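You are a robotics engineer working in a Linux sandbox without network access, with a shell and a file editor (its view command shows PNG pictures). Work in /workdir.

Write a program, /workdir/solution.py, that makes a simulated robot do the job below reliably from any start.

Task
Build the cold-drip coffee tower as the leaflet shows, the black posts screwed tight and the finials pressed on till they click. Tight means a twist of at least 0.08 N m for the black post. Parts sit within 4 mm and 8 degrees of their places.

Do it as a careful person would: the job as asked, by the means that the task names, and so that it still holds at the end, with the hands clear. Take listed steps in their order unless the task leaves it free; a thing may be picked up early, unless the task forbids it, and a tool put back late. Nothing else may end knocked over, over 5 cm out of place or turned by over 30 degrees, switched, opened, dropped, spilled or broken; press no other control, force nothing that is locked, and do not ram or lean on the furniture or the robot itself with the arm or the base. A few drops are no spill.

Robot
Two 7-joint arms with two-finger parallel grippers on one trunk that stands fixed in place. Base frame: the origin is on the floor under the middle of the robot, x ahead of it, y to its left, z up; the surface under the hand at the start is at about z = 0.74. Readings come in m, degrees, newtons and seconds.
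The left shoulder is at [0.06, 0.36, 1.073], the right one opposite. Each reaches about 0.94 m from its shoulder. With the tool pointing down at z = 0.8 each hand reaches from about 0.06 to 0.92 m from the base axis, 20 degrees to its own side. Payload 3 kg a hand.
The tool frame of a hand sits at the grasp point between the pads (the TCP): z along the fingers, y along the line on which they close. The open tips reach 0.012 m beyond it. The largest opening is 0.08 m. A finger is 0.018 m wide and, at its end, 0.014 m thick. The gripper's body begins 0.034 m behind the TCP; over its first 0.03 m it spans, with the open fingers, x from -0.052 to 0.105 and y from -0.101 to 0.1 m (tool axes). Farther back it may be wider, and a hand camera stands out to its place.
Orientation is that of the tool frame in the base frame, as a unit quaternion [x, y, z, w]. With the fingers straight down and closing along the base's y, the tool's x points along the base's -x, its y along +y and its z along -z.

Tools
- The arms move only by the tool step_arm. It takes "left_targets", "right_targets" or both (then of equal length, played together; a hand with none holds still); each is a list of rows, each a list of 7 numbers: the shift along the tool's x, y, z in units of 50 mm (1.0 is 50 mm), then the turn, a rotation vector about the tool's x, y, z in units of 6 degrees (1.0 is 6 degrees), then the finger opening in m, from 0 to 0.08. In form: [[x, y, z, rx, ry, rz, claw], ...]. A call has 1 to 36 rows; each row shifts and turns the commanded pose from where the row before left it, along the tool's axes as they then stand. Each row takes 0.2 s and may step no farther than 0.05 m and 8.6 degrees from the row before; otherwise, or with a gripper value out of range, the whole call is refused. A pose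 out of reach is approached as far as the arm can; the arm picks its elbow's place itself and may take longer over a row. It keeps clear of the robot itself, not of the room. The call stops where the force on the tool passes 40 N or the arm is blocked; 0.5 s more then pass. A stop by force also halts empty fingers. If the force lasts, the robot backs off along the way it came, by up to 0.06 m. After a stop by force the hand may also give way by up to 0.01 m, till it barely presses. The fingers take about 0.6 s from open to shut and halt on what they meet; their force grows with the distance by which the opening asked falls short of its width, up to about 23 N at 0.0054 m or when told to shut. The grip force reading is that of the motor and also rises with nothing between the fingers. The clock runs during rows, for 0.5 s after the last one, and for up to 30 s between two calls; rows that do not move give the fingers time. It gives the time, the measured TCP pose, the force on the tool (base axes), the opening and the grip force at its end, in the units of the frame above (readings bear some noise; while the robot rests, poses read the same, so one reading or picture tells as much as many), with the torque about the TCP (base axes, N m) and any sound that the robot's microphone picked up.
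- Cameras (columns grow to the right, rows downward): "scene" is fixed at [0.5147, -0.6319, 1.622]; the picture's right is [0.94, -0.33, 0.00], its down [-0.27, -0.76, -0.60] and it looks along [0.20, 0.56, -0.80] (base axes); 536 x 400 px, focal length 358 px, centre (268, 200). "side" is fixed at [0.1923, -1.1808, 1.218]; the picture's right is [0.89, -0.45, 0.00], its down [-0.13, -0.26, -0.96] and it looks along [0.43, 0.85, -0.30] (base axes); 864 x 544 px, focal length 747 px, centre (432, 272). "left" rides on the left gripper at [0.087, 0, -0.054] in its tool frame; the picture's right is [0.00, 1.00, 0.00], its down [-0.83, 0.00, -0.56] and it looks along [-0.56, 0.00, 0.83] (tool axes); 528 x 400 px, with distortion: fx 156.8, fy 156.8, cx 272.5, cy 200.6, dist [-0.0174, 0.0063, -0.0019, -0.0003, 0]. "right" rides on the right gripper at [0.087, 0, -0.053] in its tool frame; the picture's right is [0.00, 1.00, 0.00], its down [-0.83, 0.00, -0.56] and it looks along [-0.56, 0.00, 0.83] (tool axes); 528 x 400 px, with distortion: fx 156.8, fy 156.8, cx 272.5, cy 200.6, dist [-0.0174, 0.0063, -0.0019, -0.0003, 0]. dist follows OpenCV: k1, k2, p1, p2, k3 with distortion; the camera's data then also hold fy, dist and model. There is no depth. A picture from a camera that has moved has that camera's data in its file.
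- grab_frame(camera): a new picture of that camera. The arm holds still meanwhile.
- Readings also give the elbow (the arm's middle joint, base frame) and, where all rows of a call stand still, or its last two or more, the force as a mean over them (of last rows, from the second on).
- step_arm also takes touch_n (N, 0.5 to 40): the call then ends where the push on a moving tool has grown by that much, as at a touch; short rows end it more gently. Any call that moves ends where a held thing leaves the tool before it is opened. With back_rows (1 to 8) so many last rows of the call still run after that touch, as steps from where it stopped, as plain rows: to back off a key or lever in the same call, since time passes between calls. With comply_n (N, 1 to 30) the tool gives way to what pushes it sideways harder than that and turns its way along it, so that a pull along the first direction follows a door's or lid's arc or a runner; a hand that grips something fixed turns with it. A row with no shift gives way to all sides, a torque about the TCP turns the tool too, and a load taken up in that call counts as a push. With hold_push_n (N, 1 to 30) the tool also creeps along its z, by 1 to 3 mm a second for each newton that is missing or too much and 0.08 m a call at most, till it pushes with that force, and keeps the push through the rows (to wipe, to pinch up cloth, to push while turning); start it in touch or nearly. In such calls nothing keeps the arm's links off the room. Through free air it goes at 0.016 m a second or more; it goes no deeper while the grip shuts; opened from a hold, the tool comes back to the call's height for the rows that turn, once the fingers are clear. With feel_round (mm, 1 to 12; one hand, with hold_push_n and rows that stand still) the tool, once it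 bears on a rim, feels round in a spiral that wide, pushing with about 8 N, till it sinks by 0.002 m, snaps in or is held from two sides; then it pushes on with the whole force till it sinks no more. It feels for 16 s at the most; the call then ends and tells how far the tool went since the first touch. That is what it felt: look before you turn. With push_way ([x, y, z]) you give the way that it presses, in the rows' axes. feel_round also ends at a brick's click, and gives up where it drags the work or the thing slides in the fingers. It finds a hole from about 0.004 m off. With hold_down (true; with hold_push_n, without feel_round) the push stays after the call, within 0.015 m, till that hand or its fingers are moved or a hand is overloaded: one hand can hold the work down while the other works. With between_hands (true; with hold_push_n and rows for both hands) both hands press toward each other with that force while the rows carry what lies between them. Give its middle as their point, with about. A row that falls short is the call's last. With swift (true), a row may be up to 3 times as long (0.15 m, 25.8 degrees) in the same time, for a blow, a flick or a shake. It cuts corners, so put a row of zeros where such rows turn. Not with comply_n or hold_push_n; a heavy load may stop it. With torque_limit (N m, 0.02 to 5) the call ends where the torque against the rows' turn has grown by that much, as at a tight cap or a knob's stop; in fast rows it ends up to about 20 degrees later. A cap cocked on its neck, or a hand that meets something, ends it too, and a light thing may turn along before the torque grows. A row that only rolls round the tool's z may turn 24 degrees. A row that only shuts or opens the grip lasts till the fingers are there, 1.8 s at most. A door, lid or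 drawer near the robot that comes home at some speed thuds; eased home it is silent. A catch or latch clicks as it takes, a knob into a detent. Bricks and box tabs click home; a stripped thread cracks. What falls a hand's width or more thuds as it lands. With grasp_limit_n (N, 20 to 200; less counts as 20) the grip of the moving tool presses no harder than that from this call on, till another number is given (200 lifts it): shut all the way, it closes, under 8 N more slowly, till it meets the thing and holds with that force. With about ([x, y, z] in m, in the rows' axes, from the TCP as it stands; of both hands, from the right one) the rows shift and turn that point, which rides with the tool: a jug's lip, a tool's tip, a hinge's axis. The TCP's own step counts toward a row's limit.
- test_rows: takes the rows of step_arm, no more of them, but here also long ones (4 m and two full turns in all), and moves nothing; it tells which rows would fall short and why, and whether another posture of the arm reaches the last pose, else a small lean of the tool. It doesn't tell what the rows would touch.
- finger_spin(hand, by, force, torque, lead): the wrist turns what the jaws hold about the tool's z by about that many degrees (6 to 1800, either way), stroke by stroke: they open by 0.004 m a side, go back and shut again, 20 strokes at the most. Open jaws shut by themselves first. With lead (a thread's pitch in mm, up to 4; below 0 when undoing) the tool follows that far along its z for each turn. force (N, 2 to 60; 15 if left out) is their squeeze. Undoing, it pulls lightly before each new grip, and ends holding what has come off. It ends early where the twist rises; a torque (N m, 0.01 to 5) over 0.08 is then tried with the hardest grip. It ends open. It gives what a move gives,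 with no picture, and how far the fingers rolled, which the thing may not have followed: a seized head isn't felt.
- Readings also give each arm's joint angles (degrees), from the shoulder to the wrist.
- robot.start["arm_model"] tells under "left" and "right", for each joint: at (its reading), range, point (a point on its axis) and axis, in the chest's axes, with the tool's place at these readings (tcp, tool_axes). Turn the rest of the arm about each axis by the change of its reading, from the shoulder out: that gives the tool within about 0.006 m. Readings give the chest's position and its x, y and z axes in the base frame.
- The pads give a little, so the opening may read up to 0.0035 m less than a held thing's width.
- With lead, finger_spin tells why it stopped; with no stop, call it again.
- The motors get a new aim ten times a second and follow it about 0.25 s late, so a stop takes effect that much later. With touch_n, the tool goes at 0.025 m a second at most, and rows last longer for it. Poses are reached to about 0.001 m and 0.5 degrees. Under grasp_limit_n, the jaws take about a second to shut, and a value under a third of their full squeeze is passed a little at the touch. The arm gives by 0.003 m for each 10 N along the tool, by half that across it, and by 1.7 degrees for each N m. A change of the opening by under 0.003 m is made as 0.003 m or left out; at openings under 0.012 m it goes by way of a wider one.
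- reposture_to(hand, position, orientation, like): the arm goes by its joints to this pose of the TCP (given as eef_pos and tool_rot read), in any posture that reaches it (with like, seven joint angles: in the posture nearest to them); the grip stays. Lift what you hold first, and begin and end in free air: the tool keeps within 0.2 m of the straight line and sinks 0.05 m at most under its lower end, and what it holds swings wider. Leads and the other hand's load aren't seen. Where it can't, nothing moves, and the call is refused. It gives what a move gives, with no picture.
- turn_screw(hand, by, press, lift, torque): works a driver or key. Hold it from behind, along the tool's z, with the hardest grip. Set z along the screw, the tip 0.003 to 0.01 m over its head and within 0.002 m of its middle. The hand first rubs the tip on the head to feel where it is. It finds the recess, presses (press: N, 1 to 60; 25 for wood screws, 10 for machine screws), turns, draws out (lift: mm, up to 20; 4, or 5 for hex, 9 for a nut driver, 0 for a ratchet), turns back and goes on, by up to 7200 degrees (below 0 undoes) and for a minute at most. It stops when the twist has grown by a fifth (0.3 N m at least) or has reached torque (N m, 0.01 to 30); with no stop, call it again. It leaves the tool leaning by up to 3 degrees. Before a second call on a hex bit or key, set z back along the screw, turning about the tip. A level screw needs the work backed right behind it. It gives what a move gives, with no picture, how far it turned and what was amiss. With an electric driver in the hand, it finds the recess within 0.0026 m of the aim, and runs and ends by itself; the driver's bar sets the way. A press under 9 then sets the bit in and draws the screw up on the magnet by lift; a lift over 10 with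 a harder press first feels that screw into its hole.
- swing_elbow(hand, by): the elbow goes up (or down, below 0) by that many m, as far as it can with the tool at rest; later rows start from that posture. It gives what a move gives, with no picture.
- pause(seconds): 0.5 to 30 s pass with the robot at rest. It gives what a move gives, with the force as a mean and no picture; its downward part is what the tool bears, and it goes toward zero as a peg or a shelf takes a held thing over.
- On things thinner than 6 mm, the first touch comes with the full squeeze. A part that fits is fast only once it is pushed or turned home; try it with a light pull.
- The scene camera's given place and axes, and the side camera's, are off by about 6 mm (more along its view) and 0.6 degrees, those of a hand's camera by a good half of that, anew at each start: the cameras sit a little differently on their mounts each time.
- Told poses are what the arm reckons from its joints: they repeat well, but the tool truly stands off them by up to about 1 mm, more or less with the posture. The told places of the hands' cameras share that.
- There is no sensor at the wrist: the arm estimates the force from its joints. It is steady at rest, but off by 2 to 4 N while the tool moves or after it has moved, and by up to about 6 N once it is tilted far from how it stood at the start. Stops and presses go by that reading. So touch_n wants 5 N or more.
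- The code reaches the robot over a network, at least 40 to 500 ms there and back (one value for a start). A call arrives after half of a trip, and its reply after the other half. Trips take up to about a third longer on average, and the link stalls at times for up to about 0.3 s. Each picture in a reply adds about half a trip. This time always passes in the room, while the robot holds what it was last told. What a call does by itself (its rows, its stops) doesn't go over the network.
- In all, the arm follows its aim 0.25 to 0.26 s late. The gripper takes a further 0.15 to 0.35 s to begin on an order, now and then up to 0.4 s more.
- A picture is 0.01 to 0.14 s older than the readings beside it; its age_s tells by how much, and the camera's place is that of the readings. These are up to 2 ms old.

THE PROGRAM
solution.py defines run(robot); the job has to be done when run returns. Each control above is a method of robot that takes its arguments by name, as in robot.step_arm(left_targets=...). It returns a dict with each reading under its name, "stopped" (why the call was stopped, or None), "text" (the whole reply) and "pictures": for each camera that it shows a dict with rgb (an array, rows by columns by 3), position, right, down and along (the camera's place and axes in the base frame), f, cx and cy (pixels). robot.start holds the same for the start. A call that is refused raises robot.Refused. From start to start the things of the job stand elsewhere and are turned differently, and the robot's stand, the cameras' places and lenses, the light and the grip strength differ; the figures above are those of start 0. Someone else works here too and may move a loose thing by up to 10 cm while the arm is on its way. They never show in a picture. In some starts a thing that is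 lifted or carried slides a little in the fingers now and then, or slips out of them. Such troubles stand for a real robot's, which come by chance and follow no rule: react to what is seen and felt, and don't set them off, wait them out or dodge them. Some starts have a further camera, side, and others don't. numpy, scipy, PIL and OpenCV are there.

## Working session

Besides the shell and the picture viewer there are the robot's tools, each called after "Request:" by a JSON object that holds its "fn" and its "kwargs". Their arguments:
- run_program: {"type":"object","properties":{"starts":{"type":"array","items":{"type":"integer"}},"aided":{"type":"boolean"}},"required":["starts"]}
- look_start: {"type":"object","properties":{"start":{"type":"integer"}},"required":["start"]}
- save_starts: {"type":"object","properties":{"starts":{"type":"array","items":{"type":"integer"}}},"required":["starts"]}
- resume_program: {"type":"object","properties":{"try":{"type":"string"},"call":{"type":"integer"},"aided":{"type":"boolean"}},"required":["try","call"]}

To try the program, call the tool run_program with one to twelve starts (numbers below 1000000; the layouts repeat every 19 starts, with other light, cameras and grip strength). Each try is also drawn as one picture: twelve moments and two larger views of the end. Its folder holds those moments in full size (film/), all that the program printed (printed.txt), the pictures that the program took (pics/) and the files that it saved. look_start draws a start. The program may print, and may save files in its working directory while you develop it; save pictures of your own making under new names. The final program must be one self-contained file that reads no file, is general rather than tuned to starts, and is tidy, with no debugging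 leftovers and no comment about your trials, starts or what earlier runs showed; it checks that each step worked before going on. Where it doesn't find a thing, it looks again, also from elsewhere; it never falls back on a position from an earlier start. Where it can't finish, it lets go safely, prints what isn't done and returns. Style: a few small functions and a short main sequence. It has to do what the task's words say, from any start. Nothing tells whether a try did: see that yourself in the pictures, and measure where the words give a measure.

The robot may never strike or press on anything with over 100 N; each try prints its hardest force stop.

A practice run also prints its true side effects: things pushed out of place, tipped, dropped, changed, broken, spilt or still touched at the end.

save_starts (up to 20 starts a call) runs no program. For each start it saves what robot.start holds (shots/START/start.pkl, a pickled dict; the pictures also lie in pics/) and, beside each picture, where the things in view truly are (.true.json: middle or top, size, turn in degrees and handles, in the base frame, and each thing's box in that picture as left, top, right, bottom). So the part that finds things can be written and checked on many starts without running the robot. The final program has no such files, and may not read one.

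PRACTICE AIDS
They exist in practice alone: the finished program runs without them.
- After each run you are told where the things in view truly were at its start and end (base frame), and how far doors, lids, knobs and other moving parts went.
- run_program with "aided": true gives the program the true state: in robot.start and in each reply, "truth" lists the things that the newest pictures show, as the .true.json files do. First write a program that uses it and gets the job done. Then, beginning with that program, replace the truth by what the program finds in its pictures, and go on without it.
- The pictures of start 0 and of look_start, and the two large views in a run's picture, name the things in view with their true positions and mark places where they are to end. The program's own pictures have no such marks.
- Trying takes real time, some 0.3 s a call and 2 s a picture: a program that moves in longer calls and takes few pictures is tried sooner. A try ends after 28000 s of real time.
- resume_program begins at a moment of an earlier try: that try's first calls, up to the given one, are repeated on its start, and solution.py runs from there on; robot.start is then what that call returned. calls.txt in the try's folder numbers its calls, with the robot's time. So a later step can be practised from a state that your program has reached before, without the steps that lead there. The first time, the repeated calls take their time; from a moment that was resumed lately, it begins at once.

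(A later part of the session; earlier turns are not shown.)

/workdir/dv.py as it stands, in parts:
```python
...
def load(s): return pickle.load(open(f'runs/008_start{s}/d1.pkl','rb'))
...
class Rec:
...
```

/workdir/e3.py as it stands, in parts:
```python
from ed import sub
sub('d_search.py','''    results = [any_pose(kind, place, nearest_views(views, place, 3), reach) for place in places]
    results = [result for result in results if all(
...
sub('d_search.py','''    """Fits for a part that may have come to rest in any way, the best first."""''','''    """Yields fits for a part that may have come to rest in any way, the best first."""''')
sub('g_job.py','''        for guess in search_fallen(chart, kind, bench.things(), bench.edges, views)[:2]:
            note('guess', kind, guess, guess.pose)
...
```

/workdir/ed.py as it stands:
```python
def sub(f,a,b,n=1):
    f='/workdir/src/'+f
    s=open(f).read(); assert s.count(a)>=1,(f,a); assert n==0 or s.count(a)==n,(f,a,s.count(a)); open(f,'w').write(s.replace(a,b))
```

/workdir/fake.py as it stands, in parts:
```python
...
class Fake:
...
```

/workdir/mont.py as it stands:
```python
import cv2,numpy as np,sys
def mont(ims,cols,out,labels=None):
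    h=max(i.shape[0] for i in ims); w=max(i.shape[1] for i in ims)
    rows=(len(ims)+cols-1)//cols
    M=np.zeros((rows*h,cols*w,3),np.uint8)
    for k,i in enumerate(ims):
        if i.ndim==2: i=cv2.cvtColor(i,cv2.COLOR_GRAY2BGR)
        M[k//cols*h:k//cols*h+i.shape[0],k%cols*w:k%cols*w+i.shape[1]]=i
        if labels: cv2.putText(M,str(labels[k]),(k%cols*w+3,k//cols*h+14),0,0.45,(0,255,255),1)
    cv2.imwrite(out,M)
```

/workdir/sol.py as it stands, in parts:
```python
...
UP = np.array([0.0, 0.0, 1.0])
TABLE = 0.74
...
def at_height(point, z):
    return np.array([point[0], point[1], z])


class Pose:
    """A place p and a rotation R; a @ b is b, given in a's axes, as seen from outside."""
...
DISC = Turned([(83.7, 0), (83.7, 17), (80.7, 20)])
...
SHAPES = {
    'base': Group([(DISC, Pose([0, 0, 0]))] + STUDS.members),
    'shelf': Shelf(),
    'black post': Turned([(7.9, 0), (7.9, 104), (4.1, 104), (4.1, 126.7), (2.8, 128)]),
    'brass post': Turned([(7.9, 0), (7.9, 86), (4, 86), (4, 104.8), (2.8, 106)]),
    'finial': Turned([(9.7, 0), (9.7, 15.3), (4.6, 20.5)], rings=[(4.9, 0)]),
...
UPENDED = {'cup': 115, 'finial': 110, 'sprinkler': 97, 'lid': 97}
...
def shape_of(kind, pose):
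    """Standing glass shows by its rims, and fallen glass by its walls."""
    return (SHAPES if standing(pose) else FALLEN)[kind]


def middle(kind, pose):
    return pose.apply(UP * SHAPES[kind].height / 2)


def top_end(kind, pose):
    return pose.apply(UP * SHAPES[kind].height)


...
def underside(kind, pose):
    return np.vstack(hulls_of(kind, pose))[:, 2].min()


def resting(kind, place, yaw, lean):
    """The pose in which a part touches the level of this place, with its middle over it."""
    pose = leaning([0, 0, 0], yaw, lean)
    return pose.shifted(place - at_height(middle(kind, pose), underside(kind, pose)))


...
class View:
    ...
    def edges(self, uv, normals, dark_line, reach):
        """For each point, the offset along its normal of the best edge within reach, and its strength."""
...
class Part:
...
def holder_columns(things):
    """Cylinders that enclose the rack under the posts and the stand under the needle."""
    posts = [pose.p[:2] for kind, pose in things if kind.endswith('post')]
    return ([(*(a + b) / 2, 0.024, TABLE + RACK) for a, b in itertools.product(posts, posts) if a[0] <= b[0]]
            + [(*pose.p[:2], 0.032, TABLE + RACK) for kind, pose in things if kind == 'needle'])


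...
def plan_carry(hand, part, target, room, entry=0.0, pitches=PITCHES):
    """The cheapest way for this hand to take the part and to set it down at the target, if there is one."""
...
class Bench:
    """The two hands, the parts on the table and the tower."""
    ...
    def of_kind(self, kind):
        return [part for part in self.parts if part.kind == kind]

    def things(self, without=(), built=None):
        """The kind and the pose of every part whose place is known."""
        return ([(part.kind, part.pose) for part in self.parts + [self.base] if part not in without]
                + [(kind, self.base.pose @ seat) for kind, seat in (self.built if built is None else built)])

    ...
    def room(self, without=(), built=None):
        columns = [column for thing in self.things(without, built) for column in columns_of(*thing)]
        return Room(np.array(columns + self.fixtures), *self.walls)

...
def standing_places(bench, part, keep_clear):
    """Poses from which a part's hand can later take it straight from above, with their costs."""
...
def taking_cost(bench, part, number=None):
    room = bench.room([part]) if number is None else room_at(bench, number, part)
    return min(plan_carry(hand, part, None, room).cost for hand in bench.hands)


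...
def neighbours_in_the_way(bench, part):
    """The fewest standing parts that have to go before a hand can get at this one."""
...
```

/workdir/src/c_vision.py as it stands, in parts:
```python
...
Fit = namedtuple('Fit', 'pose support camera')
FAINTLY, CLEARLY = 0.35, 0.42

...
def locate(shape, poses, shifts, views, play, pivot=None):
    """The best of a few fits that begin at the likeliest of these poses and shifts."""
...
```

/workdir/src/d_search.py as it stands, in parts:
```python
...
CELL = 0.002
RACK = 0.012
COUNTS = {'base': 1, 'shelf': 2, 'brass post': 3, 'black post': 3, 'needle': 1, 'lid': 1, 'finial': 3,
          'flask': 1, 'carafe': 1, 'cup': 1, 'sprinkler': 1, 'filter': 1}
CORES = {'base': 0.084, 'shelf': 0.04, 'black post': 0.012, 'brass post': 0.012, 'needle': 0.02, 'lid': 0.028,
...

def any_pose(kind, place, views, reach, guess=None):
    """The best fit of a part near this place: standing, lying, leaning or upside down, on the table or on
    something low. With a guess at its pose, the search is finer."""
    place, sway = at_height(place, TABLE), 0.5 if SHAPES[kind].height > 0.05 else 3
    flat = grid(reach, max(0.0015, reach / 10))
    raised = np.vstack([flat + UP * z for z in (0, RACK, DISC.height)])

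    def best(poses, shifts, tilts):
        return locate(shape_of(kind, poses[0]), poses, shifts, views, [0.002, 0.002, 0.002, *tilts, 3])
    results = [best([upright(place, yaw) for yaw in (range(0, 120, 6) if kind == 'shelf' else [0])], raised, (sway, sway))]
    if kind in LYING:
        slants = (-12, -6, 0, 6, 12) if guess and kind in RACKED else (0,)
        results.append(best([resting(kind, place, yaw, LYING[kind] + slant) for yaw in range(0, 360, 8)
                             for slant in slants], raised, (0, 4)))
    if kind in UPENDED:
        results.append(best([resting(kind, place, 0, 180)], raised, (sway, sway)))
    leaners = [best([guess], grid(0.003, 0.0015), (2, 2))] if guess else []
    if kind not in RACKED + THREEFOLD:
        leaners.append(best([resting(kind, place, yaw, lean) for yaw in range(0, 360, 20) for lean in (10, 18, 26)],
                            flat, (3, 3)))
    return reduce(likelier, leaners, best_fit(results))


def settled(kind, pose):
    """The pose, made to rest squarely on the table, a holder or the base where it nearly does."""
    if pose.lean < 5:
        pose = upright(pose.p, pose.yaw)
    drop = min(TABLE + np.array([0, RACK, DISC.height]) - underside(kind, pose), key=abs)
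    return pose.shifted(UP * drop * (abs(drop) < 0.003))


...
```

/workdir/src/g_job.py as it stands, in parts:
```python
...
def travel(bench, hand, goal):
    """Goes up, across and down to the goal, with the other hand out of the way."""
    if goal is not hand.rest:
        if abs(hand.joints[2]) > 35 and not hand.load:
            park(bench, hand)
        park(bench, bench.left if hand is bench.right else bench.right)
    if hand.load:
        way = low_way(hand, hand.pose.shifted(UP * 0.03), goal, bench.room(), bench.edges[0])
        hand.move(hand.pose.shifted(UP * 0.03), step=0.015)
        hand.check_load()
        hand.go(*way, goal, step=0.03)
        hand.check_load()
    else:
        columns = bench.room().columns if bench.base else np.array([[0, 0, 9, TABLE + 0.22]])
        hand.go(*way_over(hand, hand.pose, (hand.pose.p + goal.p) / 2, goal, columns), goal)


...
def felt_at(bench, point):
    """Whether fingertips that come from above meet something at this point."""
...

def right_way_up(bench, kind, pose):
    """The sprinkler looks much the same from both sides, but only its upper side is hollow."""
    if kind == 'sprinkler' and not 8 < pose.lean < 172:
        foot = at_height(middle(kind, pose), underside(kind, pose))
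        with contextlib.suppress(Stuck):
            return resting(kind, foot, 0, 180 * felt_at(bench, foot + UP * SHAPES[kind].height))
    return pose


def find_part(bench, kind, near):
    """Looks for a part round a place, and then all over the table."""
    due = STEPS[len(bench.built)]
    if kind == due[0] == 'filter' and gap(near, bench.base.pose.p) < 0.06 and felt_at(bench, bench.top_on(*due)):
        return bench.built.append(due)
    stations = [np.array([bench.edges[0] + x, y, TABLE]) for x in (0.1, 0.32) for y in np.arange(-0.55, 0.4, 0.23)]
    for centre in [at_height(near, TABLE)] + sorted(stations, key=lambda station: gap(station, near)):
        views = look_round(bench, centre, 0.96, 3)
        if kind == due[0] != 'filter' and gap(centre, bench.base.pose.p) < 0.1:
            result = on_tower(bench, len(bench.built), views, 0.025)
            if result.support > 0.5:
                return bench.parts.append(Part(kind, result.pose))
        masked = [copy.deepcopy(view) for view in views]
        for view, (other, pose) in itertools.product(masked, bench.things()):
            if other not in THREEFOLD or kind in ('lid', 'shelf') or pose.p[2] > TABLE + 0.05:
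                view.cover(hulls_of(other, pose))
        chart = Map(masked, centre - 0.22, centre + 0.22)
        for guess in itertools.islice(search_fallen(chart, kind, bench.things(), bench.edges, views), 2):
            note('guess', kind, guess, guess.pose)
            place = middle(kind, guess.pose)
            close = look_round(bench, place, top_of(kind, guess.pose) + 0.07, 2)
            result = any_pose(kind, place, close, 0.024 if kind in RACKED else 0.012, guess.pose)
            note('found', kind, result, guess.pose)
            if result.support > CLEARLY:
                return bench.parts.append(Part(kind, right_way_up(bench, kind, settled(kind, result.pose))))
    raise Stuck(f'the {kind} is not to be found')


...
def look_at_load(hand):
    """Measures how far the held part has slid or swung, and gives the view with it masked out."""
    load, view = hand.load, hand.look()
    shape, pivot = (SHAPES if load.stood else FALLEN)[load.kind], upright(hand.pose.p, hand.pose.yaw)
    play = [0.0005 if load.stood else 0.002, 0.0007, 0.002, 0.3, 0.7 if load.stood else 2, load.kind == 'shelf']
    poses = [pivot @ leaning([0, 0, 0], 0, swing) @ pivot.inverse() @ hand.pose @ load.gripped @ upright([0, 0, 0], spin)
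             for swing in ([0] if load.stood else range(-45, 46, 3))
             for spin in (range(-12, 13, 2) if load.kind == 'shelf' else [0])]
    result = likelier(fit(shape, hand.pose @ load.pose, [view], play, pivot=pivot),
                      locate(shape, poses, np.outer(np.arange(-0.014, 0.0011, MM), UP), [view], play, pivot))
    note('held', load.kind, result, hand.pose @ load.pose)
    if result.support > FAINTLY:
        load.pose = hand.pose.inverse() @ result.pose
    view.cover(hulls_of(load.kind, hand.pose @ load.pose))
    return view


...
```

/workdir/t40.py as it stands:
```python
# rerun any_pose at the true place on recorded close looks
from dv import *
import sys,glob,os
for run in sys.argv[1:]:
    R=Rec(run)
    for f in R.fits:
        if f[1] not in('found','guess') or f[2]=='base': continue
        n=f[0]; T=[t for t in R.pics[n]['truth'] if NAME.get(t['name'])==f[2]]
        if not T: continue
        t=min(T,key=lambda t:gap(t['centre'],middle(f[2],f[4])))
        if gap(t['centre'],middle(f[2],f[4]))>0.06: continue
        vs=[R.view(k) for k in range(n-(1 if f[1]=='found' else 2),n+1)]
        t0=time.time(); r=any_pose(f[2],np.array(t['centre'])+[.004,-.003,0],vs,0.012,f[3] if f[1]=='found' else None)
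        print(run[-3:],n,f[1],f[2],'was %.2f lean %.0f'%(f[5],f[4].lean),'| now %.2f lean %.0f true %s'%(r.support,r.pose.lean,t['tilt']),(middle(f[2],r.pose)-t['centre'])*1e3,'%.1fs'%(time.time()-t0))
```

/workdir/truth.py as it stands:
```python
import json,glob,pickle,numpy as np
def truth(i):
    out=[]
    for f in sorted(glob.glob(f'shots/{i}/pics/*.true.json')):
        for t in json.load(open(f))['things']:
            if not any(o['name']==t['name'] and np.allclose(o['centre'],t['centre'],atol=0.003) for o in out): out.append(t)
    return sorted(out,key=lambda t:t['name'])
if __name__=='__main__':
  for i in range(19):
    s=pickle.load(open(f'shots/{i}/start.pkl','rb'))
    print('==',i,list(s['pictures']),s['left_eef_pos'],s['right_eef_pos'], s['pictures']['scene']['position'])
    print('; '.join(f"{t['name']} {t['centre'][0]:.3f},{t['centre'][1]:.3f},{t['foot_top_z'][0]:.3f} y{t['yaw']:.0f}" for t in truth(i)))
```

```bash
cd /workdir && cat > t54.py <<'E'
from dv import *
import sys
np.set_printoptions(precision=0,suppress=True,linewidth=200)
R=Rec(sys.argv[1]); a,b=int(sys.argv[2]),int(sys.argv[3]); side=3 if len(sys.argv)>4 and sys.argv[4]=='l' else 4
for r in R.R['arms']:
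    if a<=r[0]<=b:
        x=r[side]; P=Pose(x[:3],Rotation.from_quat(x[3:7]).as_matrix()); print(r[0],'%.1f'%r[1],r[2],x[:3]*1e3,'yaw %.0f pitch %.0f'%(P.yaw,180-P.lean),'elbow',x[7:10]*1e3,'j',x[10:17])
E
python t54.py 017_start1003 52 72 l; python t54.py 017_start1003 86 96 l; python - <<'E'
import pickle
R=pickle.load(open('/workdir/runs/017_start1003/rec.pkl','rb'))
print(max(p[1][1] for p in R['states']['survey']['parts']))
E
grep -l 'leant' runs/*/log.txt; ls runs/017_start1003
```

```text
52 140.8 step_arm [ 681.  360. 1200.] yaw 0 pitch 0 elbow [ 202.  356. 1367.] j [ 5. 11. -6. 85.  1. 84. -0.]
53 142.5 step_arm [ 681.  360. 1200.] yaw 0 pitch 0 elbow [ 202.  356. 1367.] j [ 5. 11. -6. 85.  1. 84. -0.]
54 143.9 step_arm [ 681.  360. 1200.] yaw 0 pitch 0 elbow [ 203.  356. 1367.] j [ 5. 11. -6. 85.  1. 84. -0.]
55 150.3 step_arm [ 681.  360. 1200.] yaw 0 pitch 0 elbow [ 202.  356. 1367.] j [ 5. 11. -6. 85.  1. 84. -0.]
56 151.5 step_arm [ 681.  360. 1200.] yaw 0 pitch 0 elbow [ 202.  356. 1367.] j [ 5. 11. -6. 85.  1. 84. -0.]
57 153.2 reposture_to [ 681.  360. 1200.] yaw 0 pitch 0 elbow [ 202.  356. 1367.] j [ 5. 11. -6. 85.  1. 84. -0.]
58 157.0 step_arm [514. 269. 960.] yaw 39 pitch 0 elbow [ 115.  350. 1395.] j [ 13.  -5.  -2. 142.  -0.  42.  50.]
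60 161.4 step_arm [515. 269. 960.] yaw -41 pitch 0 elbow [ 115.  352. 1395.] j [ 16.  -5.  -5. 142.  -1.  42. -30.]
62 166.3 step_arm [515. 269. 960.] yaw -141 pitch 0 elbow [ 116.  353. 1395.] j [  20.   -5.   -9.  142.   -1.   42. -129.]
64 192.2 step_arm [529.  98. 837.] yaw -139 pitch 0 elbow [ 221.  259. 1339.] j [  34.   21.   -4.  130.    3.   30. -112.]
66 198.3 step_arm [529.  98. 838.] yaw 1 pitch 0 elbow [ 191.  211. 1332.] j [ 60.  24. -30. 129.  23.  31.  14.]
68 204.5 step_arm [494. 364. 942.] yaw 70 pitch 0 elbow [ 100.  419. 1392.] j [ 53. -13. -55. 148. -17.  40.  81.]
69 209.0 step_arm [ 680.  360. 1200.] yaw 0 pitch 0 elbow [ 204.  313. 1363.] j [ 43.  16. -51.  85.  12.  84.  -8.]
70 211.6 reposture_to [ 680.  360. 1200.] yaw 0 pitch 0 elbow [ 201.  357. 1367.] j [ 4. 11. -5. 85.  1. 84. -1.]
71 215.3 step_arm [515. 269. 959.] yaw 39 pitch 0 elbow [ 115.  350. 1395.] j [ 13.  -5.  -1. 142.  -0.  42.  50.]
87 278.7 step_arm [491. 370. 960.] yaw -129 pitch 0 elbow [  87.  348. 1398.] j [ -14.  -10.   13.  148.    4.   42. -133.]
89 283.5 step_arm [492. 370. 961.] yaw -29 pitch 0 elbow [  87.  339. 1398.] j [-22. -11.  21. 148.   5.  42. -34.]
91 288.0 step_arm [493. 370. 960.] yaw 51 pitch 0 elbow [  88.  328. 1397.] j [-31. -11.  31. 148.   8.  42.  44.]
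93 316.3 step_arm [563. 302. 868.] yaw 26 pitch 0 elbow [ 215.  389. 1359.] j [-27.  15.  32. 136. -15.  32.  43.]
95 322.2 step_arm [598. 319. 914.] yaw -107 pitch 0 elbow [ 211.  433. 1354.] j [-49.  20.  54. 128. -24.  42. -86.]
96 328.0 step_arm [ 679.  360. 1200.] yaw 0 pitch 0 elbow [ 201.  386. 1366.] j [-28.  13.  33.  86.  -7.  84.   4.]
0.3531115091239617
runs/010_start62/log.txt
runs/010_start63/log.txt
runs/010_start66/log.txt
runs/010_start68/log.txt
runs/017_start1003/log.txt
calls.txt
film
film.png
log.txt
pics
printed.txt
rec.pkl
solution.py
```

```bash
cd /workdir && cat > t55.py <<'E'
import pickle,glob,sys,numpy as np
np.set_printoptions(precision=0,suppress=True,linewidth=200)
for f in sorted(sum([glob.glob(f'runs/{r}*/rec.pkl') for r in sys.argv[1:]],[])):
    R=pickle.load(open(f,'rb')); A=R.get('arms')
    if not A: continue
    L=np.array([a[3] for a in A]); Rr=np.array([a[4] for a in A]); i=np.argmax(L[:,8]); j=np.argmin(Rr[:,8])
    print(f[5:-8],'Lmax elbow',L[i,7:10]*1e3,'tcp',L[i,:3]*1e3,'j',L[i,10:13],'#',A[i][0],'| max|q3|',np.abs(L[:,12]).max().round(),'n>20',(np.abs(L[:,12])>20).sum(),'| R',Rr[j,7:10]*1e3,np.abs(Rr[:,12]).max().round(), 'rep',sum(a[2]=='reposture_to' for a in A))
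E
python t55.py 014 015 016 017
```

```text
014_start57 Lmax elbow [ 292.  368. 1302.] tcp [ 760.  379. 1000.] j [-2. 31.  1.] # 28 | max|q3| 42.0 n>20 11 | R [ 300. -416. 1288.] 38.0 rep 0
014_start58 Lmax elbow [  99.  365. 1397.] tcp [ 530.  360. 1000.] j [ 7. -8. -7.] # 27 | max|q3| 46.0 n>20 15 | R [ 373. -450. 1095.] 39.0 rep 2
014_start60 Lmax elbow [ 299.  388. 1294.] tcp [696. 458. 852.] j [-6. 33. -4.] # 63 | max|q3| 44.0 n>20 24 | R [ 301. -411. 1287.] 34.0 rep 1
014_start62 Lmax elbow [ 291.  369. 1304.] tcp [759. 379. 999.] j [-3. 30.  2.] # 28 | max|q3| 47.0 n>20 30 | R [ 327. -437. 1245.] 40.0 rep 2
014_start63 Lmax elbow [ 288.  386. 1305.] tcp [738. 312. 960.] j [-14.  31.  22.] # 116 | max|q3| 46.0 n>20 13 | R [ 340. -430. 1225.] 32.0 rep 0
014_start64 Lmax elbow [ 292.  368. 1303.] tcp [760. 379. 999.] j [-2. 31.  1.] # 27 | max|q3| 45.0 n>20 20 | R [ 301. -409. 1288.] 40.0 rep 2
014_start67 Lmax elbow [ 292.  377. 1302.] tcp [760. 379. 999.] j [-6. 31.  6.] # 27 | max|q3| 44.0 n>20 13 | R [ 367. -422. 1166.] 34.0 rep 1
014_start68 Lmax elbow [ 292.  367. 1303.] tcp [760. 380. 999.] j [-2. 31.  0.] # 28 | max|q3| 45.0 n>20 22 | R [ 367. -463. 1115.] 37.0 rep 1
014_start73 Lmax elbow [ 292.  373. 1302.] tcp [761. 379. 999.] j [-5. 31.  4.] # 28 | max|q3| 62.0 n>20 25 | R [ 301. -409. 1287.] 39.0 rep 0
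014_start75 Lmax elbow [ 292.  367. 1302.] tcp [760. 380. 999.] j [-2. 31.  0.] # 27 | max|q3| 45.0 n>20 16 | R [ 322. -432. 1253.] 30.0 rep 3
015_start114 Lmax elbow [ 292.  374. 1303.] tcp [ 760.  381. 1000.] j [-5. 31.  4.] # 27 | max|q3| 43.0 n>20 9 | R [ 301. -410. 1287.] 48.0 rep 3
015_start115 Lmax elbow [ 292.  369. 1302.] tcp [760. 380. 999.] j [-3. 31.  2.] # 28 | max|q3| 45.0 n>20 15 | R [ 373. -450. 1100.] 38.0 rep 2
015_start118 Lmax elbow [ 292.  367. 1303.] tcp [760. 380. 999.] j [-2. 31.  0.] # 27 | max|q3| 43.0 n>20 19 | R [ 301. -410. 1288.] 49.0 rep 7
015_start119 Lmax elbow [  82.  395. 1397.] tcp [487. 370. 960.] j [ 28. -12. -30.] # 379 | max|q3| 61.0 n>20 43 | R [ 264. -453. 1311.] 48.0 rep 8
015_start122 Lmax elbow [ 291.  374. 1303.] tcp [ 759.  379. 1000.] j [-5. 31.  4.] # 28 | max|q3| 43.0 n>20 13 | R [ 299. -415. 1289.] 42.0 rep 2
015_start123 Lmax elbow [  99.  366. 1397.] tcp [530. 360. 999.] j [ 8. -8. -8.] # 26 | max|q3| 30.0 n>20 1 | R [ 301. -414. 1287.] 43.0 rep 1
015_start124 Lmax elbow [ 307.  406. 1281.] tcp [771. 376. 961.] j [-17.  36.  20.] # 339 | max|q3| 44.0 n>20 28 | R [ 338. -418. 1235.] 45.0 rep 3
015_start126 Lmax elbow [  91.  396. 1396.] tcp [497. 370. 960.] j [ 33. -11. -35.] # 197 | max|q3| 60.0 n>20 21 | R [ 272. -450. 1305.] 42.0 rep 4
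015_start127 Lmax elbow [ 235.  399. 1346.] tcp [590. 436. 852.] j [-16.  19.   7.] # 67 | max|q3| 44.0 n>20 13 | R [ 300. -410. 1289.] 40.0 rep 1
015_start128 Lmax elbow [ 294.  374. 1300.] tcp [692. 342. 853.] j [-6. 32.  8.] # 82 | max|q3| 74.0 n>20 23 | R [ 301. -407. 1288.] 41.0 rep 4
015_start129 Lmax elbow [ 285.  368. 1310.] tcp [674. 340. 852.] j [-4. 29.  6.] # 87 | max|q3| 47.0 n>20 19 | R [ 301. -408. 1289.] 40.0 rep 1
015_start131 Lmax elbow [ 292.  374. 1303.] tcp [760. 379. 999.] j [-5. 31.  4.] # 27 | max|q3| 29.0 n>20 2 | R [ 301. -410. 1288.] 40.0 rep 0
016_start152 Lmax elbow [ 292.  369. 1303.] tcp [760. 380. 999.] j [-3. 31.  1.] # 27 | max|q3| 43.0 n>20 13 | R [ 301. -411. 1288.] 36.0 rep 0
016_start153 Lmax elbow [ 292.  370. 1303.] tcp [ 760.  380. 1000.] j [-3. 31.  2.] # 27 | max|q3| 46.0 n>20 15 | R [ 372. -455. 1096.] 37.0 rep 0
016_start154 Lmax elbow [ 263.  388. 1328.] tcp [635. 425. 851.] j [-9. 24.  2.] # 79 | max|q3| 44.0 n>20 16 | R [ 302. -405. 1287.] 38.0 rep 0
016_start155 Lmax elbow [ 292.  439. 1289.] tcp [750. 485. 960.] j [-25.  34.  18.] # 89 | max|q3| 79.0 n>20 15 | R [ 301. -409. 1288.] 48.0 rep 4
016_start156 Lmax elbow [ 292.  375. 1302.] tcp [671. 362. 832.] j [-6. 31.  6.] # 220 | max|q3| 45.0 n>20 9 | R [ 300. -411. 1289.] 40.0 rep 2
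016_start157 Lmax elbow [ 291.  366. 1304.] tcp [ 759.  381. 1000.] j [-1. 30. -0.] # 27 | max|q3| 45.0 n>20 22 | R [ 327. -436. 1245.] 41.0 rep 1
016_start158 Lmax elbow [ 292.  373. 1303.] tcp [760. 380. 998.] j [-4. 31.  3.] # 28 | max|q3| 45.0 n>20 12 | R [ 340. -431. 1226.] 32.0 rep 1
016_start159 Lmax elbow [ 292.  371. 1303.] tcp [761. 381. 999.] j [-4. 31.  3.] # 28 | max|q3| 46.0 n>20 30 | R [ 295. -438. 1286.] 41.0 rep 8
016_start160 Lmax elbow [ 291.  375. 1303.] tcp [760. 378. 999.] j [-6. 31.  5.] # 28 | max|q3| 43.0 n>20 30 | R [ 295. -440. 1285.] 43.0 rep 3
016_start161 Lmax elbow [ 291.  368. 1303.] tcp [ 759.  381. 1000.] j [-2. 30.  1.] # 29 | max|q3| 47.0 n>20 12 | R [ 269. -425. 1315.] 44.0 rep 2
016_start162 Lmax elbow [ 292.  374. 1302.] tcp [760. 380. 998.] j [-5. 31.  4.] # 27 | max|q3| 44.0 n>20 22 | R [ 294. -469. 1273.] 45.0 rep 4
016_start163 Lmax elbow [ 292.  368. 1303.] tcp [760. 380. 999.] j [-2. 31.  1.] # 28 | max|q3| 47.0 n>20 22 | R [ 317. -473. 1240.] 35.0 rep 1
017_start1000 Lmax elbow [ 293.  375. 1302.] tcp [760. 380. 999.] j [-5. 31.  4.] # 27 | max|q3| 27.0 n>20 1 | R [ 233. -628. 1143.] 72.0 rep 4
017_start1001 Lmax elbow [ 293.  374. 1302.] tcp [760. 380. 999.] j [-5. 31.  4.] # 28 | max|q3| 19.0 n>20 0 | R [  96. -685. 1069.] 74.0 rep 3
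017_start1002 Lmax elbow [ 203.  388. 1365.] tcp [ 680.  360. 1201.] j [-30.  13.  35.] # 247 | max|q3| 46.0 n>20 36 | R [ -87. -652. 1068.] 73.0 rep 7
017_start1003 Lmax elbow [ 211.  433. 1354.] tcp [598. 319. 914.] j [-49.  20.  54.] # 95 | max|q3| 55.0 n>20 27 | R [ -61. -661. 1033.] 74.0 rep 11
017_start1004 Lmax elbow [ 292.  374. 1303.] tcp [ 760.  379. 1000.] j [-5. 31.  4.] # 27 | max|q3| 37.0 n>20 3 | R [ 358. -479. 1132.] 95.0 rep 2
017_start1005 Lmax elbow [  98.  366. 1397.] tcp [ 530.  361. 1000.] j [ 7. -8. -7.] # 27 | max|q3| 30.0 n>20 1 | R [ 104. -683. 1092.] 74.0 rep 7
```

```bash
cd /workdir && cat fake.py; cat ed.py
```

```text
# kinematic dry run of the planner on known layouts, no pictures
import sol, sys, pickle, time
from dv import *
from truth import truth
np.set_printoptions(precision=0,suppress=True)
class Fake:
    Refused=KeyboardInterrupt
    def __init__(s,start):
        s.start=dict(start); s.rep=dict(start,stopped=None); s.t=0; s.high={}
    def step_arm(s,touch_n=None,**kw):
        (k,rows),=kw.items(); side=k.split('_')[0]; assert 1<=len(rows)<=36
        P=Pose(s.rep[side+'_eef_pos'],Rotation.from_quat(s.rep[side+'_tool_rot']).as_matrix())
        for r in rows:
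            assert np.linalg.norm(r[:3])<=1 and np.linalg.norm(r[3:6])*6<=8.6,r
            P=P@Pose(np.array(r[:3])*.05,turn(np.array(r[3:6])*6)); s.check(side,P,r[6])
        s.t+=.2*len(rows)+.8
        op=rows[-1][6] or (GRIPS[s.cur.kind].width if s.cur else 0)
        s.rep=dict(s.rep,heard='snap',**{side+'_eef_pos':P.p,side+'_tool_rot':Rotation.from_matrix(P.R).as_quat(),side+'_opening':op})
        return s.rep
    def finger_spin(s,**kw): return dict(s.rep,stopped='torque')
    def check(s,side,P,op):
        h=getattr(s.b,side); c=clearance(h,P,s.b.room([s.cur])._replace(back=9,left=9)); lc=9
        if h.load and s.flying:
            pts=np.vstack(hulls_of(h.load.kind,P@h.load.pose))[::3]; cols=s.b.room().columns; cols=cols[cols[:,3]>s.floor+.003]
            lc=np.maximum(beside(pts,cols),pts[:,2:]-cols[:,3]).min()
        if h.spare_reach(P)<0.002 or not -200<h.twist(P)<110 or c<0.003 or lc<0.004: k=s.cur.kind if s.cur else ''; s.bad[k]=np.minimum(s.bad.get(k,99),[h.spare_reach(P)*1e3,155-abs(h.twist(P)+45),c*1e3,lc*1e3])
_take=sol.take
def take(bench,part,plan):
    F.cur=part; F.takes=getattr(F,'takes',0)+1
    if F.takes==getattr(F,'someone',-1) and part.kind not in RACKED and standing(part.pose):
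        for t in range(300):
            q=part.pose.shifted(rng.uniform(.05,.1)*heading(rng.uniform(0,360))); c=np.array(columns_of(part.kind,q))
            if (beside(c,B.room([part]).columns)-c[:,2:3]).min()>.012 and (c[:,0]-c[:,2]).min()>B.edges[0]+.01 and (c[:,0]+c[:,2]).max()<B.edges[0]+.46 and gap(q.p,B.hand_for(part.kind).shoulder)<.88:
                part.pose=q; LOG.append('[%s moved]'%part.kind); bench.lose(part,'x')
    _take(bench,part,plan)
_travel=sol.travel
def travel(bench,hand,goal):
    if hand.load: F.flying=True; F.floor=underside(hand.load.kind,hand.pose@hand.load.pose)
    t=time.process_time(); _travel(bench,hand,goal); F.flying=False; F.cpu=max(F.cpu,time.process_time()-t)
def lower(h,tool,e): h.go(tool); return 0
def note(tag,kind,*a):
    if a and isinstance(a[0],Plan):
        p=a[0]
        if tag!='plan' or 2.2<p.cost<1e9: LOG.append('%s %s %.1f%s'%(tag,kind,p.cost,(' p%.0f'%(180-p.put.lean) if p.put else '')+(' %s%.0fmm'%(p.hand.side[0],gap(p.put.p,p.take.p)*1e3) if tag!='plan' and p.put else '')))
class V:
    def cover(s,h): pass
sol.take=take; sol.travel=travel; sol.lower=lower; sol.note=note; Hand.look=lambda s:V()
sol.fit=lambda sh,p,*a,**k:Fit(p,1,None); sol.Map=lambda *a:0; sol.search=lambda *a:[B.base.pose]; sol.locate=lambda sh,ps,*a:Fit(ps[len(ps)//2],1,None)
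def find_part(bench,kind,near):
    p=F.cur; p.move_before=None; p.moved=False; sol.look_round(bench,near,.96,3); k=p.kind
    p.pose=upright(at_height(p.pose.p,TABLE)) if standing(p.pose) else resting(k,at_height(middle(k,p.pose),TABLE),p.pose.yaw,180 if upended(p.pose) else LYING[k]); bench.parts.append(p)
sol.find_part=find_part
FRONT={0:.48,1:.49,2:.49,3:.39,4:.44,5:.38,6:.48,10:.49,11:.49,13:.38}
LEAF={0: (0.94, -0.084, 4.6), 1: (0.923, -0.114, -0.3), 2: (0.963, -0.068, -2.0), 3: (0.877, 0.006, 5.4), 4: (0.896, -0.17, 3.8), 5: (0.847, -0.078, -0.6), 6: (0.985, -0.087, 2.1), 7: (0.836, -0.049, 11.9), 8: (0.874, 0.026, -3.8), 9: (0.833, -0.078, 4.4), 10: (0.968, -0.034, 6.9), 11: (0.964, -0.063, 6.7), 13: (0.866, -0.027, -0.9), 15: (0.867, -0.016, -6.5), 12: (0.875, 0.031, 5.2), 14: (0.779, -0.128, -1.8), 16: (0.909, -0.148, 3.4), 17: (0.845, -0.081, -6.2), 18: (0.963, -0.088, -2.5)}
import os
sol.print=lambda *a:0
def layout(i,rng):
    T=truth(i); parts=[Part(NAME[t['name']],tpose(t) if NAME[t['name']] in THREEFOLD else Pose(tpose(t).p)) for t in T]
    bl=sorted([p for p in parts if p.kind=='black post'],key=lambda p:p.pose.p[0]); parts.append(Part('black post',Pose(2*bl[1].pose.p-bl[0].pose.p)))
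    front=FRONT.get(i,min(p.pose.p[0] for p in parts)-.04)
    while sum(p.kind=='finial' for p in parts)<3:
        q=np.array([front+rng.uniform(.05,.38),rng.uniform(-.55,-.05),.74])
        if all(gap(q,p.pose.p)>CORES[p.kind]+.05+.04*(p.kind=='shelf') for p in parts): parts.append(Part('finial',Pose(q)))
    return parts,front
def surveyed(l):
    import glob,os
    if os.path.exists(f'states/{l}.pkl'):
        st=pickle.load(open(f'states/{l}.pkl','rb')); return [Part(k,Pose(p,R)) for k,p,R in st['parts']],st['edges'][0]
RAD={'base':.084,'shelf':.077,'carafe':.038,'flask':.036,'cup':.029,'sprinkler':.029,'lid':.028,'filter':.02,'finial':.01,'needle':.027}
def random_layout(rng):
  while True:
    front=rng.uniform(.38,.49); b=np.array([front+rng.uniform(.2,.32),rng.uniform(-.2,.055),.74])
    parts=[Part('base',upright(b,rng.uniform(0,360)))]; c=b+[rng.uniform(-.12,.08),rng.uniform(.35,.44),.012]; R=upright(c,rng.uniform(-30,10))
    parts+=[Part(k,Pose(R.apply([x,y,0]))) for k,y in(('brass post',-.026),('black post',.026)) for x in(-.06,0,.06)]
    for k,n in COUNTS.items():
        if k in('base','brass post','black post'): continue
        for _ in range(n):
            for t in range(200):
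                y=rng.uniform(0,.3) if k=='shelf' else rng.uniform(-.29,-.15) if k=='needle' else rng.uniform(-.5,.15)
                q=np.array([b[0]+rng.uniform(-.16,.08) if k=='needle' else front+rng.uniform(.045,.42),b[1]+y,.74])
                if all(gap(q,p.pose.p)>RAD.get(p.kind,.025)+RAD[k]+.022+.02*(p.kind=='base') for p in parts) and gap(q,(.06,.36 if k=='shelf' else -.36))<(.83 if k=='shelf' else .89):
                    parts.append(Part(k,upright(q+UP*.012*(k=='needle'),rng.uniform(0,360)*(k=='shelf')))); break
    if len(parts)==19: return parts,front
def topple(B,rng,kind):
    p=B.of_kind(kind)[0]
    for t in range(500):
        q=resting(kind,at_height(p.pose.p,TABLE)+np.r_[rng.normal(0,.07,2),0],rng.uniform(0,360),180 if kind in UPENDED and rng.random()<.7 else LYING[kind]); c=np.array(columns_of(kind,q))
        if (beside(c,B.room([p]).columns)-c[:,2:3]).min()>.002 and c[:,0].min()>B.edges[0]+.01 and c[:,0].max()<B.edges[0]+.44 and c[:,1].max()<B.walls[1]-.03: p.pose=q; LOG.append('[%s falls %.0f]'%(kind,q.lean)); return
if __name__=='__main__':
  FALL=os.environ.get('FALL')
  for i in map(int,sys.argv[1:]):
    rng=np.random.default_rng(i); LOG=[]; t0=time.time()
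    parts,front=layout(i%19,rng) if i<1000 else random_layout(rng)
    if i<1000 and (st:=surveyed(i%19)): parts,front=st
    F=Fake(pickle.load(open(f'shots/{i%19}/start.pkl','rb'))); B=F.b=Bench(F); F.cur=None; F.bad={}; F.flying=False; F.cpu=0
    B.base=[p for p in parts if p.kind=='base'][0]; B.parts=[p for p in parts if p is not B.base]; B.edges=(front,min(p.pose.p[1] for p in parts)-.1,.6)
    lf=LEAF[i%19] if i<1000 else (front+.48,-.05,0); B.fixtures=holder_columns(B.things())+leaflet_columns(upright([*lf[:2],.74],lf[2])); B.walls=front+.45,max(p.pose.p[1] for p in parts)+.11
    F.someone=rng.integers(1,22) if i>=19 else -1
    fall=rng.choice([n for n,(k,_) in enumerate(STEPS) if k in (LYING if FALL=='1' else FALL.split(','))]) if FALL else -1
    try:
        for n in range(len(STEPS)):
            if n==fall: topple(B,rng,STEPS[n][0])
            sol.persist(B,sol.install,n)
            if FALL and n==fall and STEPS[n][0]!=STEPS[min(n+1,17)][0]: break
            if FALL and n<fall: LOG.clear()
        sol.withdraw(B)
    except Exception as e:
        import traceback; LOG.append('EXC %r %s'%(e,traceback.format_exc().split('\n')[-4:-2] if not isinstance(e,Stuck) else ''))
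    print(i,'%.0fs cpu%.0f/%.1f'%(F.t,time.time()-t0,F.cpu),'; '.join(LOG),F.bad or '',flush=True)
def sub(f,a,b,n=1):
    f='/workdir/src/'+f
    s=open(f).read(); assert s.count(a)>=1,(f,a); assert n==0 or s.count(a)==n,(f,a,s.count(a)); open(f,'w').write(s.replace(a,b))
```

```bash
cd /workdir && cat > t56.py <<'E'
from fake import *
R=Rec('017_start1004'); st=R.R['states']['survey']
parts=[Part(k,Pose(p,r)) for k,p,r in st['parts']]
F=Fake(pickle.load(open('shots/0/start.pkl','rb'))); B=F.b=Bench(F)
B.base=parts[0]; B.parts=parts[1:]; B.edges=st['edges']; B.fixtures=holder_columns(B.things()); B.walls=B.edges[0]+.45,max(p.pose.p[1] for p in parts)+.11
fin=B.of_kind('finial')[-1]; fin.pose=[f for f in R.fits if f[1]=='found'][0][4]
for p in parts: print(p.kind,p.pose.p*1e3,p.pose.yaw)
print(B.edges,B.walls,taking_cost(B,fin)); bl=neighbours_in_the_way(B,fin); print([(b.kind,b.pose.p*1e3,taking_cost(B,b)) for b in bl])
for b in bl:
    pl=standing_places(B,b,(fin.pose.p,top_end('finial',fin.pose))); print([(c,p.p*1e3) for c,p in pl])
    for c,t in pl: print([plan_carry(h,b,t,B.room([b])).cost for h in B.hands])
E
python t56.py
```

```text
base [692. -30. 740.] 4.0926109799113135
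shelf [735. 163. 740.] 20.95094487956368
shelf [523. 265. 740.] 5.245184116589542
brass post [695. 317. 752.] 0.0
brass post [809. 282. 752.] 0.0
brass post [752. 300. 752.] 0.0
black post [825. 332. 752.] 0.0
black post [767. 349. 752.] 0.0
black post [711. 366. 752.] 0.0
needle [ 680. -281.  752.] 0.0
lid [ 716. -488.  740.] 0.0
finial [ 558. -283.  740.] 0.0
finial [535.  25. 740.] 0.0
finial [574. 270. 750.] -62.65858469934929
flask [ 531. -144.  740.] 0.0
carafe [ 647. -180.  740.] 0.0
cup [ 712. -375.  740.] 0.0
sprinkler [ 509. -444.  740.] 0.0
filter [ 852. -151.  740.] 0.0
(np.float32(0.438), np.float32(-0.67), np.float32(0.548)) (np.float32(0.888), np.float64(0.4759822396288639)) 25.247331162320926
[('shelf', array([523., 265., 740.]), 0.021258158683325576)]
[]
```

```bash
cd /workdir && cp -r src src_v5 && python - <<'E'
from ed import sub
sub('g_job.py','''def right_way_up(bench, kind, pose):
    """The sprinkler looks much the same from both sides, but only its upper side is hollow."""
    if kind == 'sprinkler' and not 8 < pose.lean < 172:
        foot = at_height(middle(kind, pose), underside(kind, pose))
        with contextlib.suppress(Stuck):
            return resting(kind, foot, 0, 180 * felt_at(bench, foot + UP * SHAPES[kind].height))
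    return pose


''','')
sub('g_job.py','''            if result.support > CLEARLY:
                return bench.parts.append(Part(kind, right_way_up(bench, kind, settled(kind, result.pose))))''','''            if result.support > SURELY:
                return bench.parts.append(Part(kind, settled(kind, result.pose)))''')
sub('g_job.py','''            if result.support > 0.5:
''','''            if result.support > SURELY:
''')
sub('c_vision.py','FAINTLY, CLEARLY = 0.35, 0.42','FAINTLY, CLEARLY, SURELY = 0.35, 0.42, 0.49')
sub('d_search.py','''        return locate(shape_of(kind, poses[0]), poses, shifts, views, [0.002, 0.002, 0.002, *tilts, 3])
''','''        result = locate(shape_of(kind, poses[0]), poses, shifts, views, [0.002, 0.002, 0.002, *tilts, 3])
        sunk = kind in UPENDED and middle(kind, result.pose)[2] < TABLE + SHAPES[kind].height / 2 - 0.003
        return result._replace(support=result.support / 2) if sunk and result.pose.lean < 5 else result
''')
sub('g_job.py','''    play = [0.0005 if load.stood else 0.002, 0.0007, 0.002, 0.3, 0.7 if load.stood else 2, load.kind == 'shelf']
''','''    swings = not load.stood and shape.height > 0.03
    play = [0.0005 if load.stood else 0.002, 0.0007, 0.002, 0.3, 2 if swings else 0.7, load.kind == 'shelf']
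''')
sub('g_job.py','for swing in ([0] if load.stood else range(-45, 46, 3))','for swing in (range(-45, 46, 3) if swings else [0])')
sub('g_job.py','''    """Goes up, across and down to the goal, with the other hand out of the way."""
    if goal is not hand.rest:
        if abs(hand.joints[2]) > 35 and not hand.load:
''','''    """Goes up, across and down to the goal, with the other hand out of the way. An elbow that has drifted
    is set right first, the sooner when the goal is near the wall on the left."""
    if goal is not hand.rest:
        if abs(hand.joints[2]) > (12 if goal.p[1] > 0.25 else 35) and not hand.load:
''')
E
sh build.sh; export OMP_NUM_THREADS=1; (python t40.py 017_start1000 017_start1001 017_start1002 | grep -v finial > o0.txt &  python t40.py 017_start1003 017_start1004 017_start1005 | grep -v finial > o1.txt; wait); cat o0.txt o1.txt
```

```text
000 23 guess sprinkler was 0.60 lean 2 | now 0.59 lean 179 true 180 [ 0.18 -0.26  0.71] 1.1s
000 25 found sprinkler was 0.71 lean 179 | now 0.71 lean 179 true 180 [-0.17 -0.43  0.61] 0.8s
001 23 guess lid was 0.98 lean 0 | now 0.84 lean 180 true 180 [ 0.3   1.33 -0.94] 1.2s
001 25 found lid was 0.82 lean 2 | now 0.65 lean 178 true 180 [ 0.09  1.83 -0.46] 0.9s
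001 29 guess sprinkler was 0.62 lean 179 | now 0.62 lean 179 true 180 [0.43 2.01 1.11] 1.2s
001 31 found sprinkler was 0.66 lean 178 | now 0.66 lean 178 true 180 [0.14 1.02 1.13] 0.9s
002 23 guess lid was 0.97 lean 1 | now 0.84 lean 179 true 180 [ 0.66  0.65 -1.11] 1.4s
002 25 found lid was 0.80 lean 2 | now 0.66 lean 179 true 180 [ 0.29  0.14 -0.82] 1.0s
002 35 guess sprinkler was 0.71 lean 174 | now 0.71 lean 174 true 0 [0.79 0.42 3.23] 1.2s
002 37 found sprinkler was 0.63 lean 1 | now 0.63 lean 1 true 0 [0.61 0.04 0.44] 0.8s
003 79 guess sprinkler was 0.66 lean 178 | now 0.66 lean 179 true 0 [ 0.9  -0.71  3.19] 1.0s
003 81 found sprinkler was 0.71 lean 2 | now 0.71 lean 2 true 0 [ 0.61 -0.66 -0.1 ] 0.8s
003 98 guess lid was 0.93 lean 1 | now 0.82 lean 179 true 180 [ 0.36 -0.53 -0.99] 1.2s
003 100 found lid was 0.88 lean 1 | now 0.71 lean 179 true 180 [ 0.29 -0.69 -0.69] 0.9s
004 29 guess lid was 0.98 lean 2 | now 0.88 lean 179 true 180 [-0.94 -0.42 -0.79] 1.3s
004 31 found lid was 0.90 lean 1 | now 0.70 lean 178 true 180 [-0.52 -0.05 -1.46] 0.9s
004 35 guess sprinkler was 0.70 lean 89 | now 0.70 lean 89 true 90 [-1.27 -0.54 -0.32] 1.2s
004 37 found sprinkler was 0.67 lean 89 | now 0.67 lean 89 true 90 [-0.75 -0.22 -0.66] 0.8s
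004 44 guess sprinkler was 0.64 lean 3 | now 0.64 lean 3 true 0 [-1.56 -0.91  0.3 ] 1.2s
004 46 found sprinkler was 0.71 lean 1 | now 0.71 lean 1 true 0 [-0.82 -1.02 -0.38] 0.8s
005 23 guess lid was 0.98 lean 0 | now 0.82 lean 179 true 180 [ 0.35 -0.82 -0.96] 1.2s
005 25 found lid was 0.83 lean 2 | now 0.67 lean 178 true 180 [ 0.59 -0.48 -0.62] 0.8s
005 29 guess sprinkler was 0.67 lean 173 | now 0.67 lean 173 true 0 [2.18 1.8  2.95] 1.0s
005 31 found sprinkler was 0.65 lean 1 | now 0.65 lean 1 true 0 [-0.38 -0.66  0.19] 0.8s
005 39 guess sprinkler was 0.59 lean 0 | now 0.59 lean 0 true 0 [ 0.1  -0.52 -0.21] 1.1s
005 41 found sprinkler was 0.67 lean 1 | now 0.67 lean 1 true 0 [ 0.12 -0.64  0.28] 0.7s
```

```bash
cd /workdir && python - <<'E'
from ed import sub
sub('d_search.py','''        result = locate(shape_of(kind, poses[0]), poses, shifts, views, [0.002, 0.002, 0.002, *tilts, 3])
        sunk = kind in UPENDED and middle(kind, result.pose)[2] < TABLE + SHAPES[kind].height / 2 - 0.003
        return result._replace(support=result.support / 2) if sunk and result.pose.lean < 5 else result
''','''        result = locate(shape_of(kind, poses[0]), poses, shifts, views, [0.002, 0.002, 0.002, *tilts, 3])
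        return result._replace(support=result.support * 0.7) if wrong_side_up(kind, result.pose) else result
''')
sub('d_search.py','''def any_pose(''','''def wrong_side_up(kind, pose):
    """The two discs look much the same from both sides, but the wrong side fits only at a wrong height."""
    flat = kind in ('sprinkler', 'lid') and not 8 < pose.lean < 172
    return flat and np.abs(LEVELS + SHAPES[kind].height / 2 - middle(kind, pose)[2]).min() > 0.0023


def any_pose(''')
sub('d_search.py','''RACK = 0.012
''','''RACK = 0.012
LEVELS = TABLE + np.array([0, RACK, DISC.height])
''')
sub('d_search.py','for z in (0, RACK, DISC.height)])','for z in LEVELS - TABLE])')
sub('d_search.py','min(TABLE + np.array([0, RACK, DISC.height]) - underside','min(LEVELS - underside')
E
sh build.sh; export OMP_NUM_THREADS=1; (python t40.py 017_start1000 017_start1001 017_start1002 | grep -v finial > o0.txt &  python t40.py 017_start1003 017_start1004 017_start1005 | grep -v finial > o1.txt; wait); cat o0.txt o1.txt | cut -c1-100
```

```text
000 23 guess sprinkler was 0.60 lean 2 | now 0.59 lean 179 true 180 [ 0.18 -0.26  0.71] 1.2s
000 25 found sprinkler was 0.71 lean 179 | now 0.71 lean 179 true 180 [-0.17 -0.43  0.61] 0.8s
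001 23 guess lid was 0.98 lean 0 | now 0.84 lean 180 true 180 [ 0.3   1.33 -0.94] 1.2s
001 25 found lid was 0.82 lean 2 | now 0.65 lean 178 true 180 [ 0.09  1.83 -0.46] 0.9s
001 29 guess sprinkler was 0.62 lean 179 | now 0.62 lean 179 true 180 [0.43 2.01 1.11] 1.2s
001 31 found sprinkler was 0.66 lean 178 | now 0.66 lean 178 true 180 [0.14 1.02 1.13] 0.9s
002 23 guess lid was 0.97 lean 1 | now 0.84 lean 179 true 180 [ 0.66  0.65 -1.11] 1.2s
002 25 found lid was 0.80 lean 2 | now 0.66 lean 179 true 180 [ 0.29  0.14 -0.82] 0.9s
002 35 guess sprinkler was 0.71 lean 174 | now 0.58 lean 6 true 0 [ 0.85  0.91 -0.84] 1.2s
002 37 found sprinkler was 0.63 lean 1 | now 0.63 lean 1 true 0 [0.61 0.04 0.44] 0.8s
003 79 guess sprinkler was 0.66 lean 178 | now 0.61 lean 2 true 0 [ 0.   -0.59 -0.88] 1.1s
003 81 found sprinkler was 0.71 lean 2 | now 0.71 lean 2 true 0 [ 0.61 -0.66 -0.1 ] 0.9s
003 98 guess lid was 0.93 lean 1 | now 0.82 lean 179 true 180 [ 0.36 -0.53 -0.99] 1.4s
003 100 found lid was 0.88 lean 1 | now 0.71 lean 179 true 180 [ 0.29 -0.69 -0.69] 1.1s
004 29 guess lid was 0.98 lean 2 | now 0.88 lean 179 true 180 [-0.94 -0.42 -0.79] 1.4s
004 31 found lid was 0.90 lean 1 | now 0.70 lean 178 true 180 [-0.52 -0.05 -1.46] 0.9s
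004 35 guess sprinkler was 0.70 lean 89 | now 0.70 lean 89 true 90 [-1.27 -0.54 -0.32] 1.2s
004 37 found sprinkler was 0.67 lean 89 | now 0.67 lean 89 true 90 [-0.75 -0.22 -0.66] 0.8s
004 44 guess sprinkler was 0.64 lean 3 | now 0.64 lean 3 true 0 [-1.56 -0.91  0.3 ] 1.1s
004 46 found sprinkler was 0.71 lean 1 | now 0.71 lean 1 true 0 [-0.82 -1.02 -0.38] 0.8s
005 23 guess lid was 0.98 lean 0 | now 0.82 lean 179 true 180 [ 0.35 -0.82 -0.96] 1.3s
005 25 found lid was 0.83 lean 2 | now 0.67 lean 178 true 180 [ 0.59 -0.48 -0.62] 1.0s
005 29 guess sprinkler was 0.67 lean 173 | now 0.58 lean 2 true 0 [-0.37 -0.97 -1.08] 1.2s
005 31 found sprinkler was 0.65 lean 1 | now 0.65 lean 1 true 0 [-0.38 -0.66  0.19] 0.8s
005 39 guess sprinkler was 0.59 lean 0 | now 0.59 lean 0 true 0 [ 0.1  -0.52 -0.21] 1.0s
005 41 found sprinkler was 0.67 lean 1 | now 0.67 lean 1 true 0 [ 0.12 -0.64  0.28] 0.8s
```

```bash
cd /workdir; export OMP_NUM_THREADS=1; timeout 500 python fake.py 12 15 | cut -c1-400; tail -3 solution.py | cut -c1-100
```

```text
12 425s cpu40/3.4  
15 407s cpu40/3.2  
    try: return _install(bench,number)
    except Stuck:
        REC['states']['stuck']=dict(edges=bench.edges,walls=bench.walls,fixtures=bench.fixtures,buil
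```

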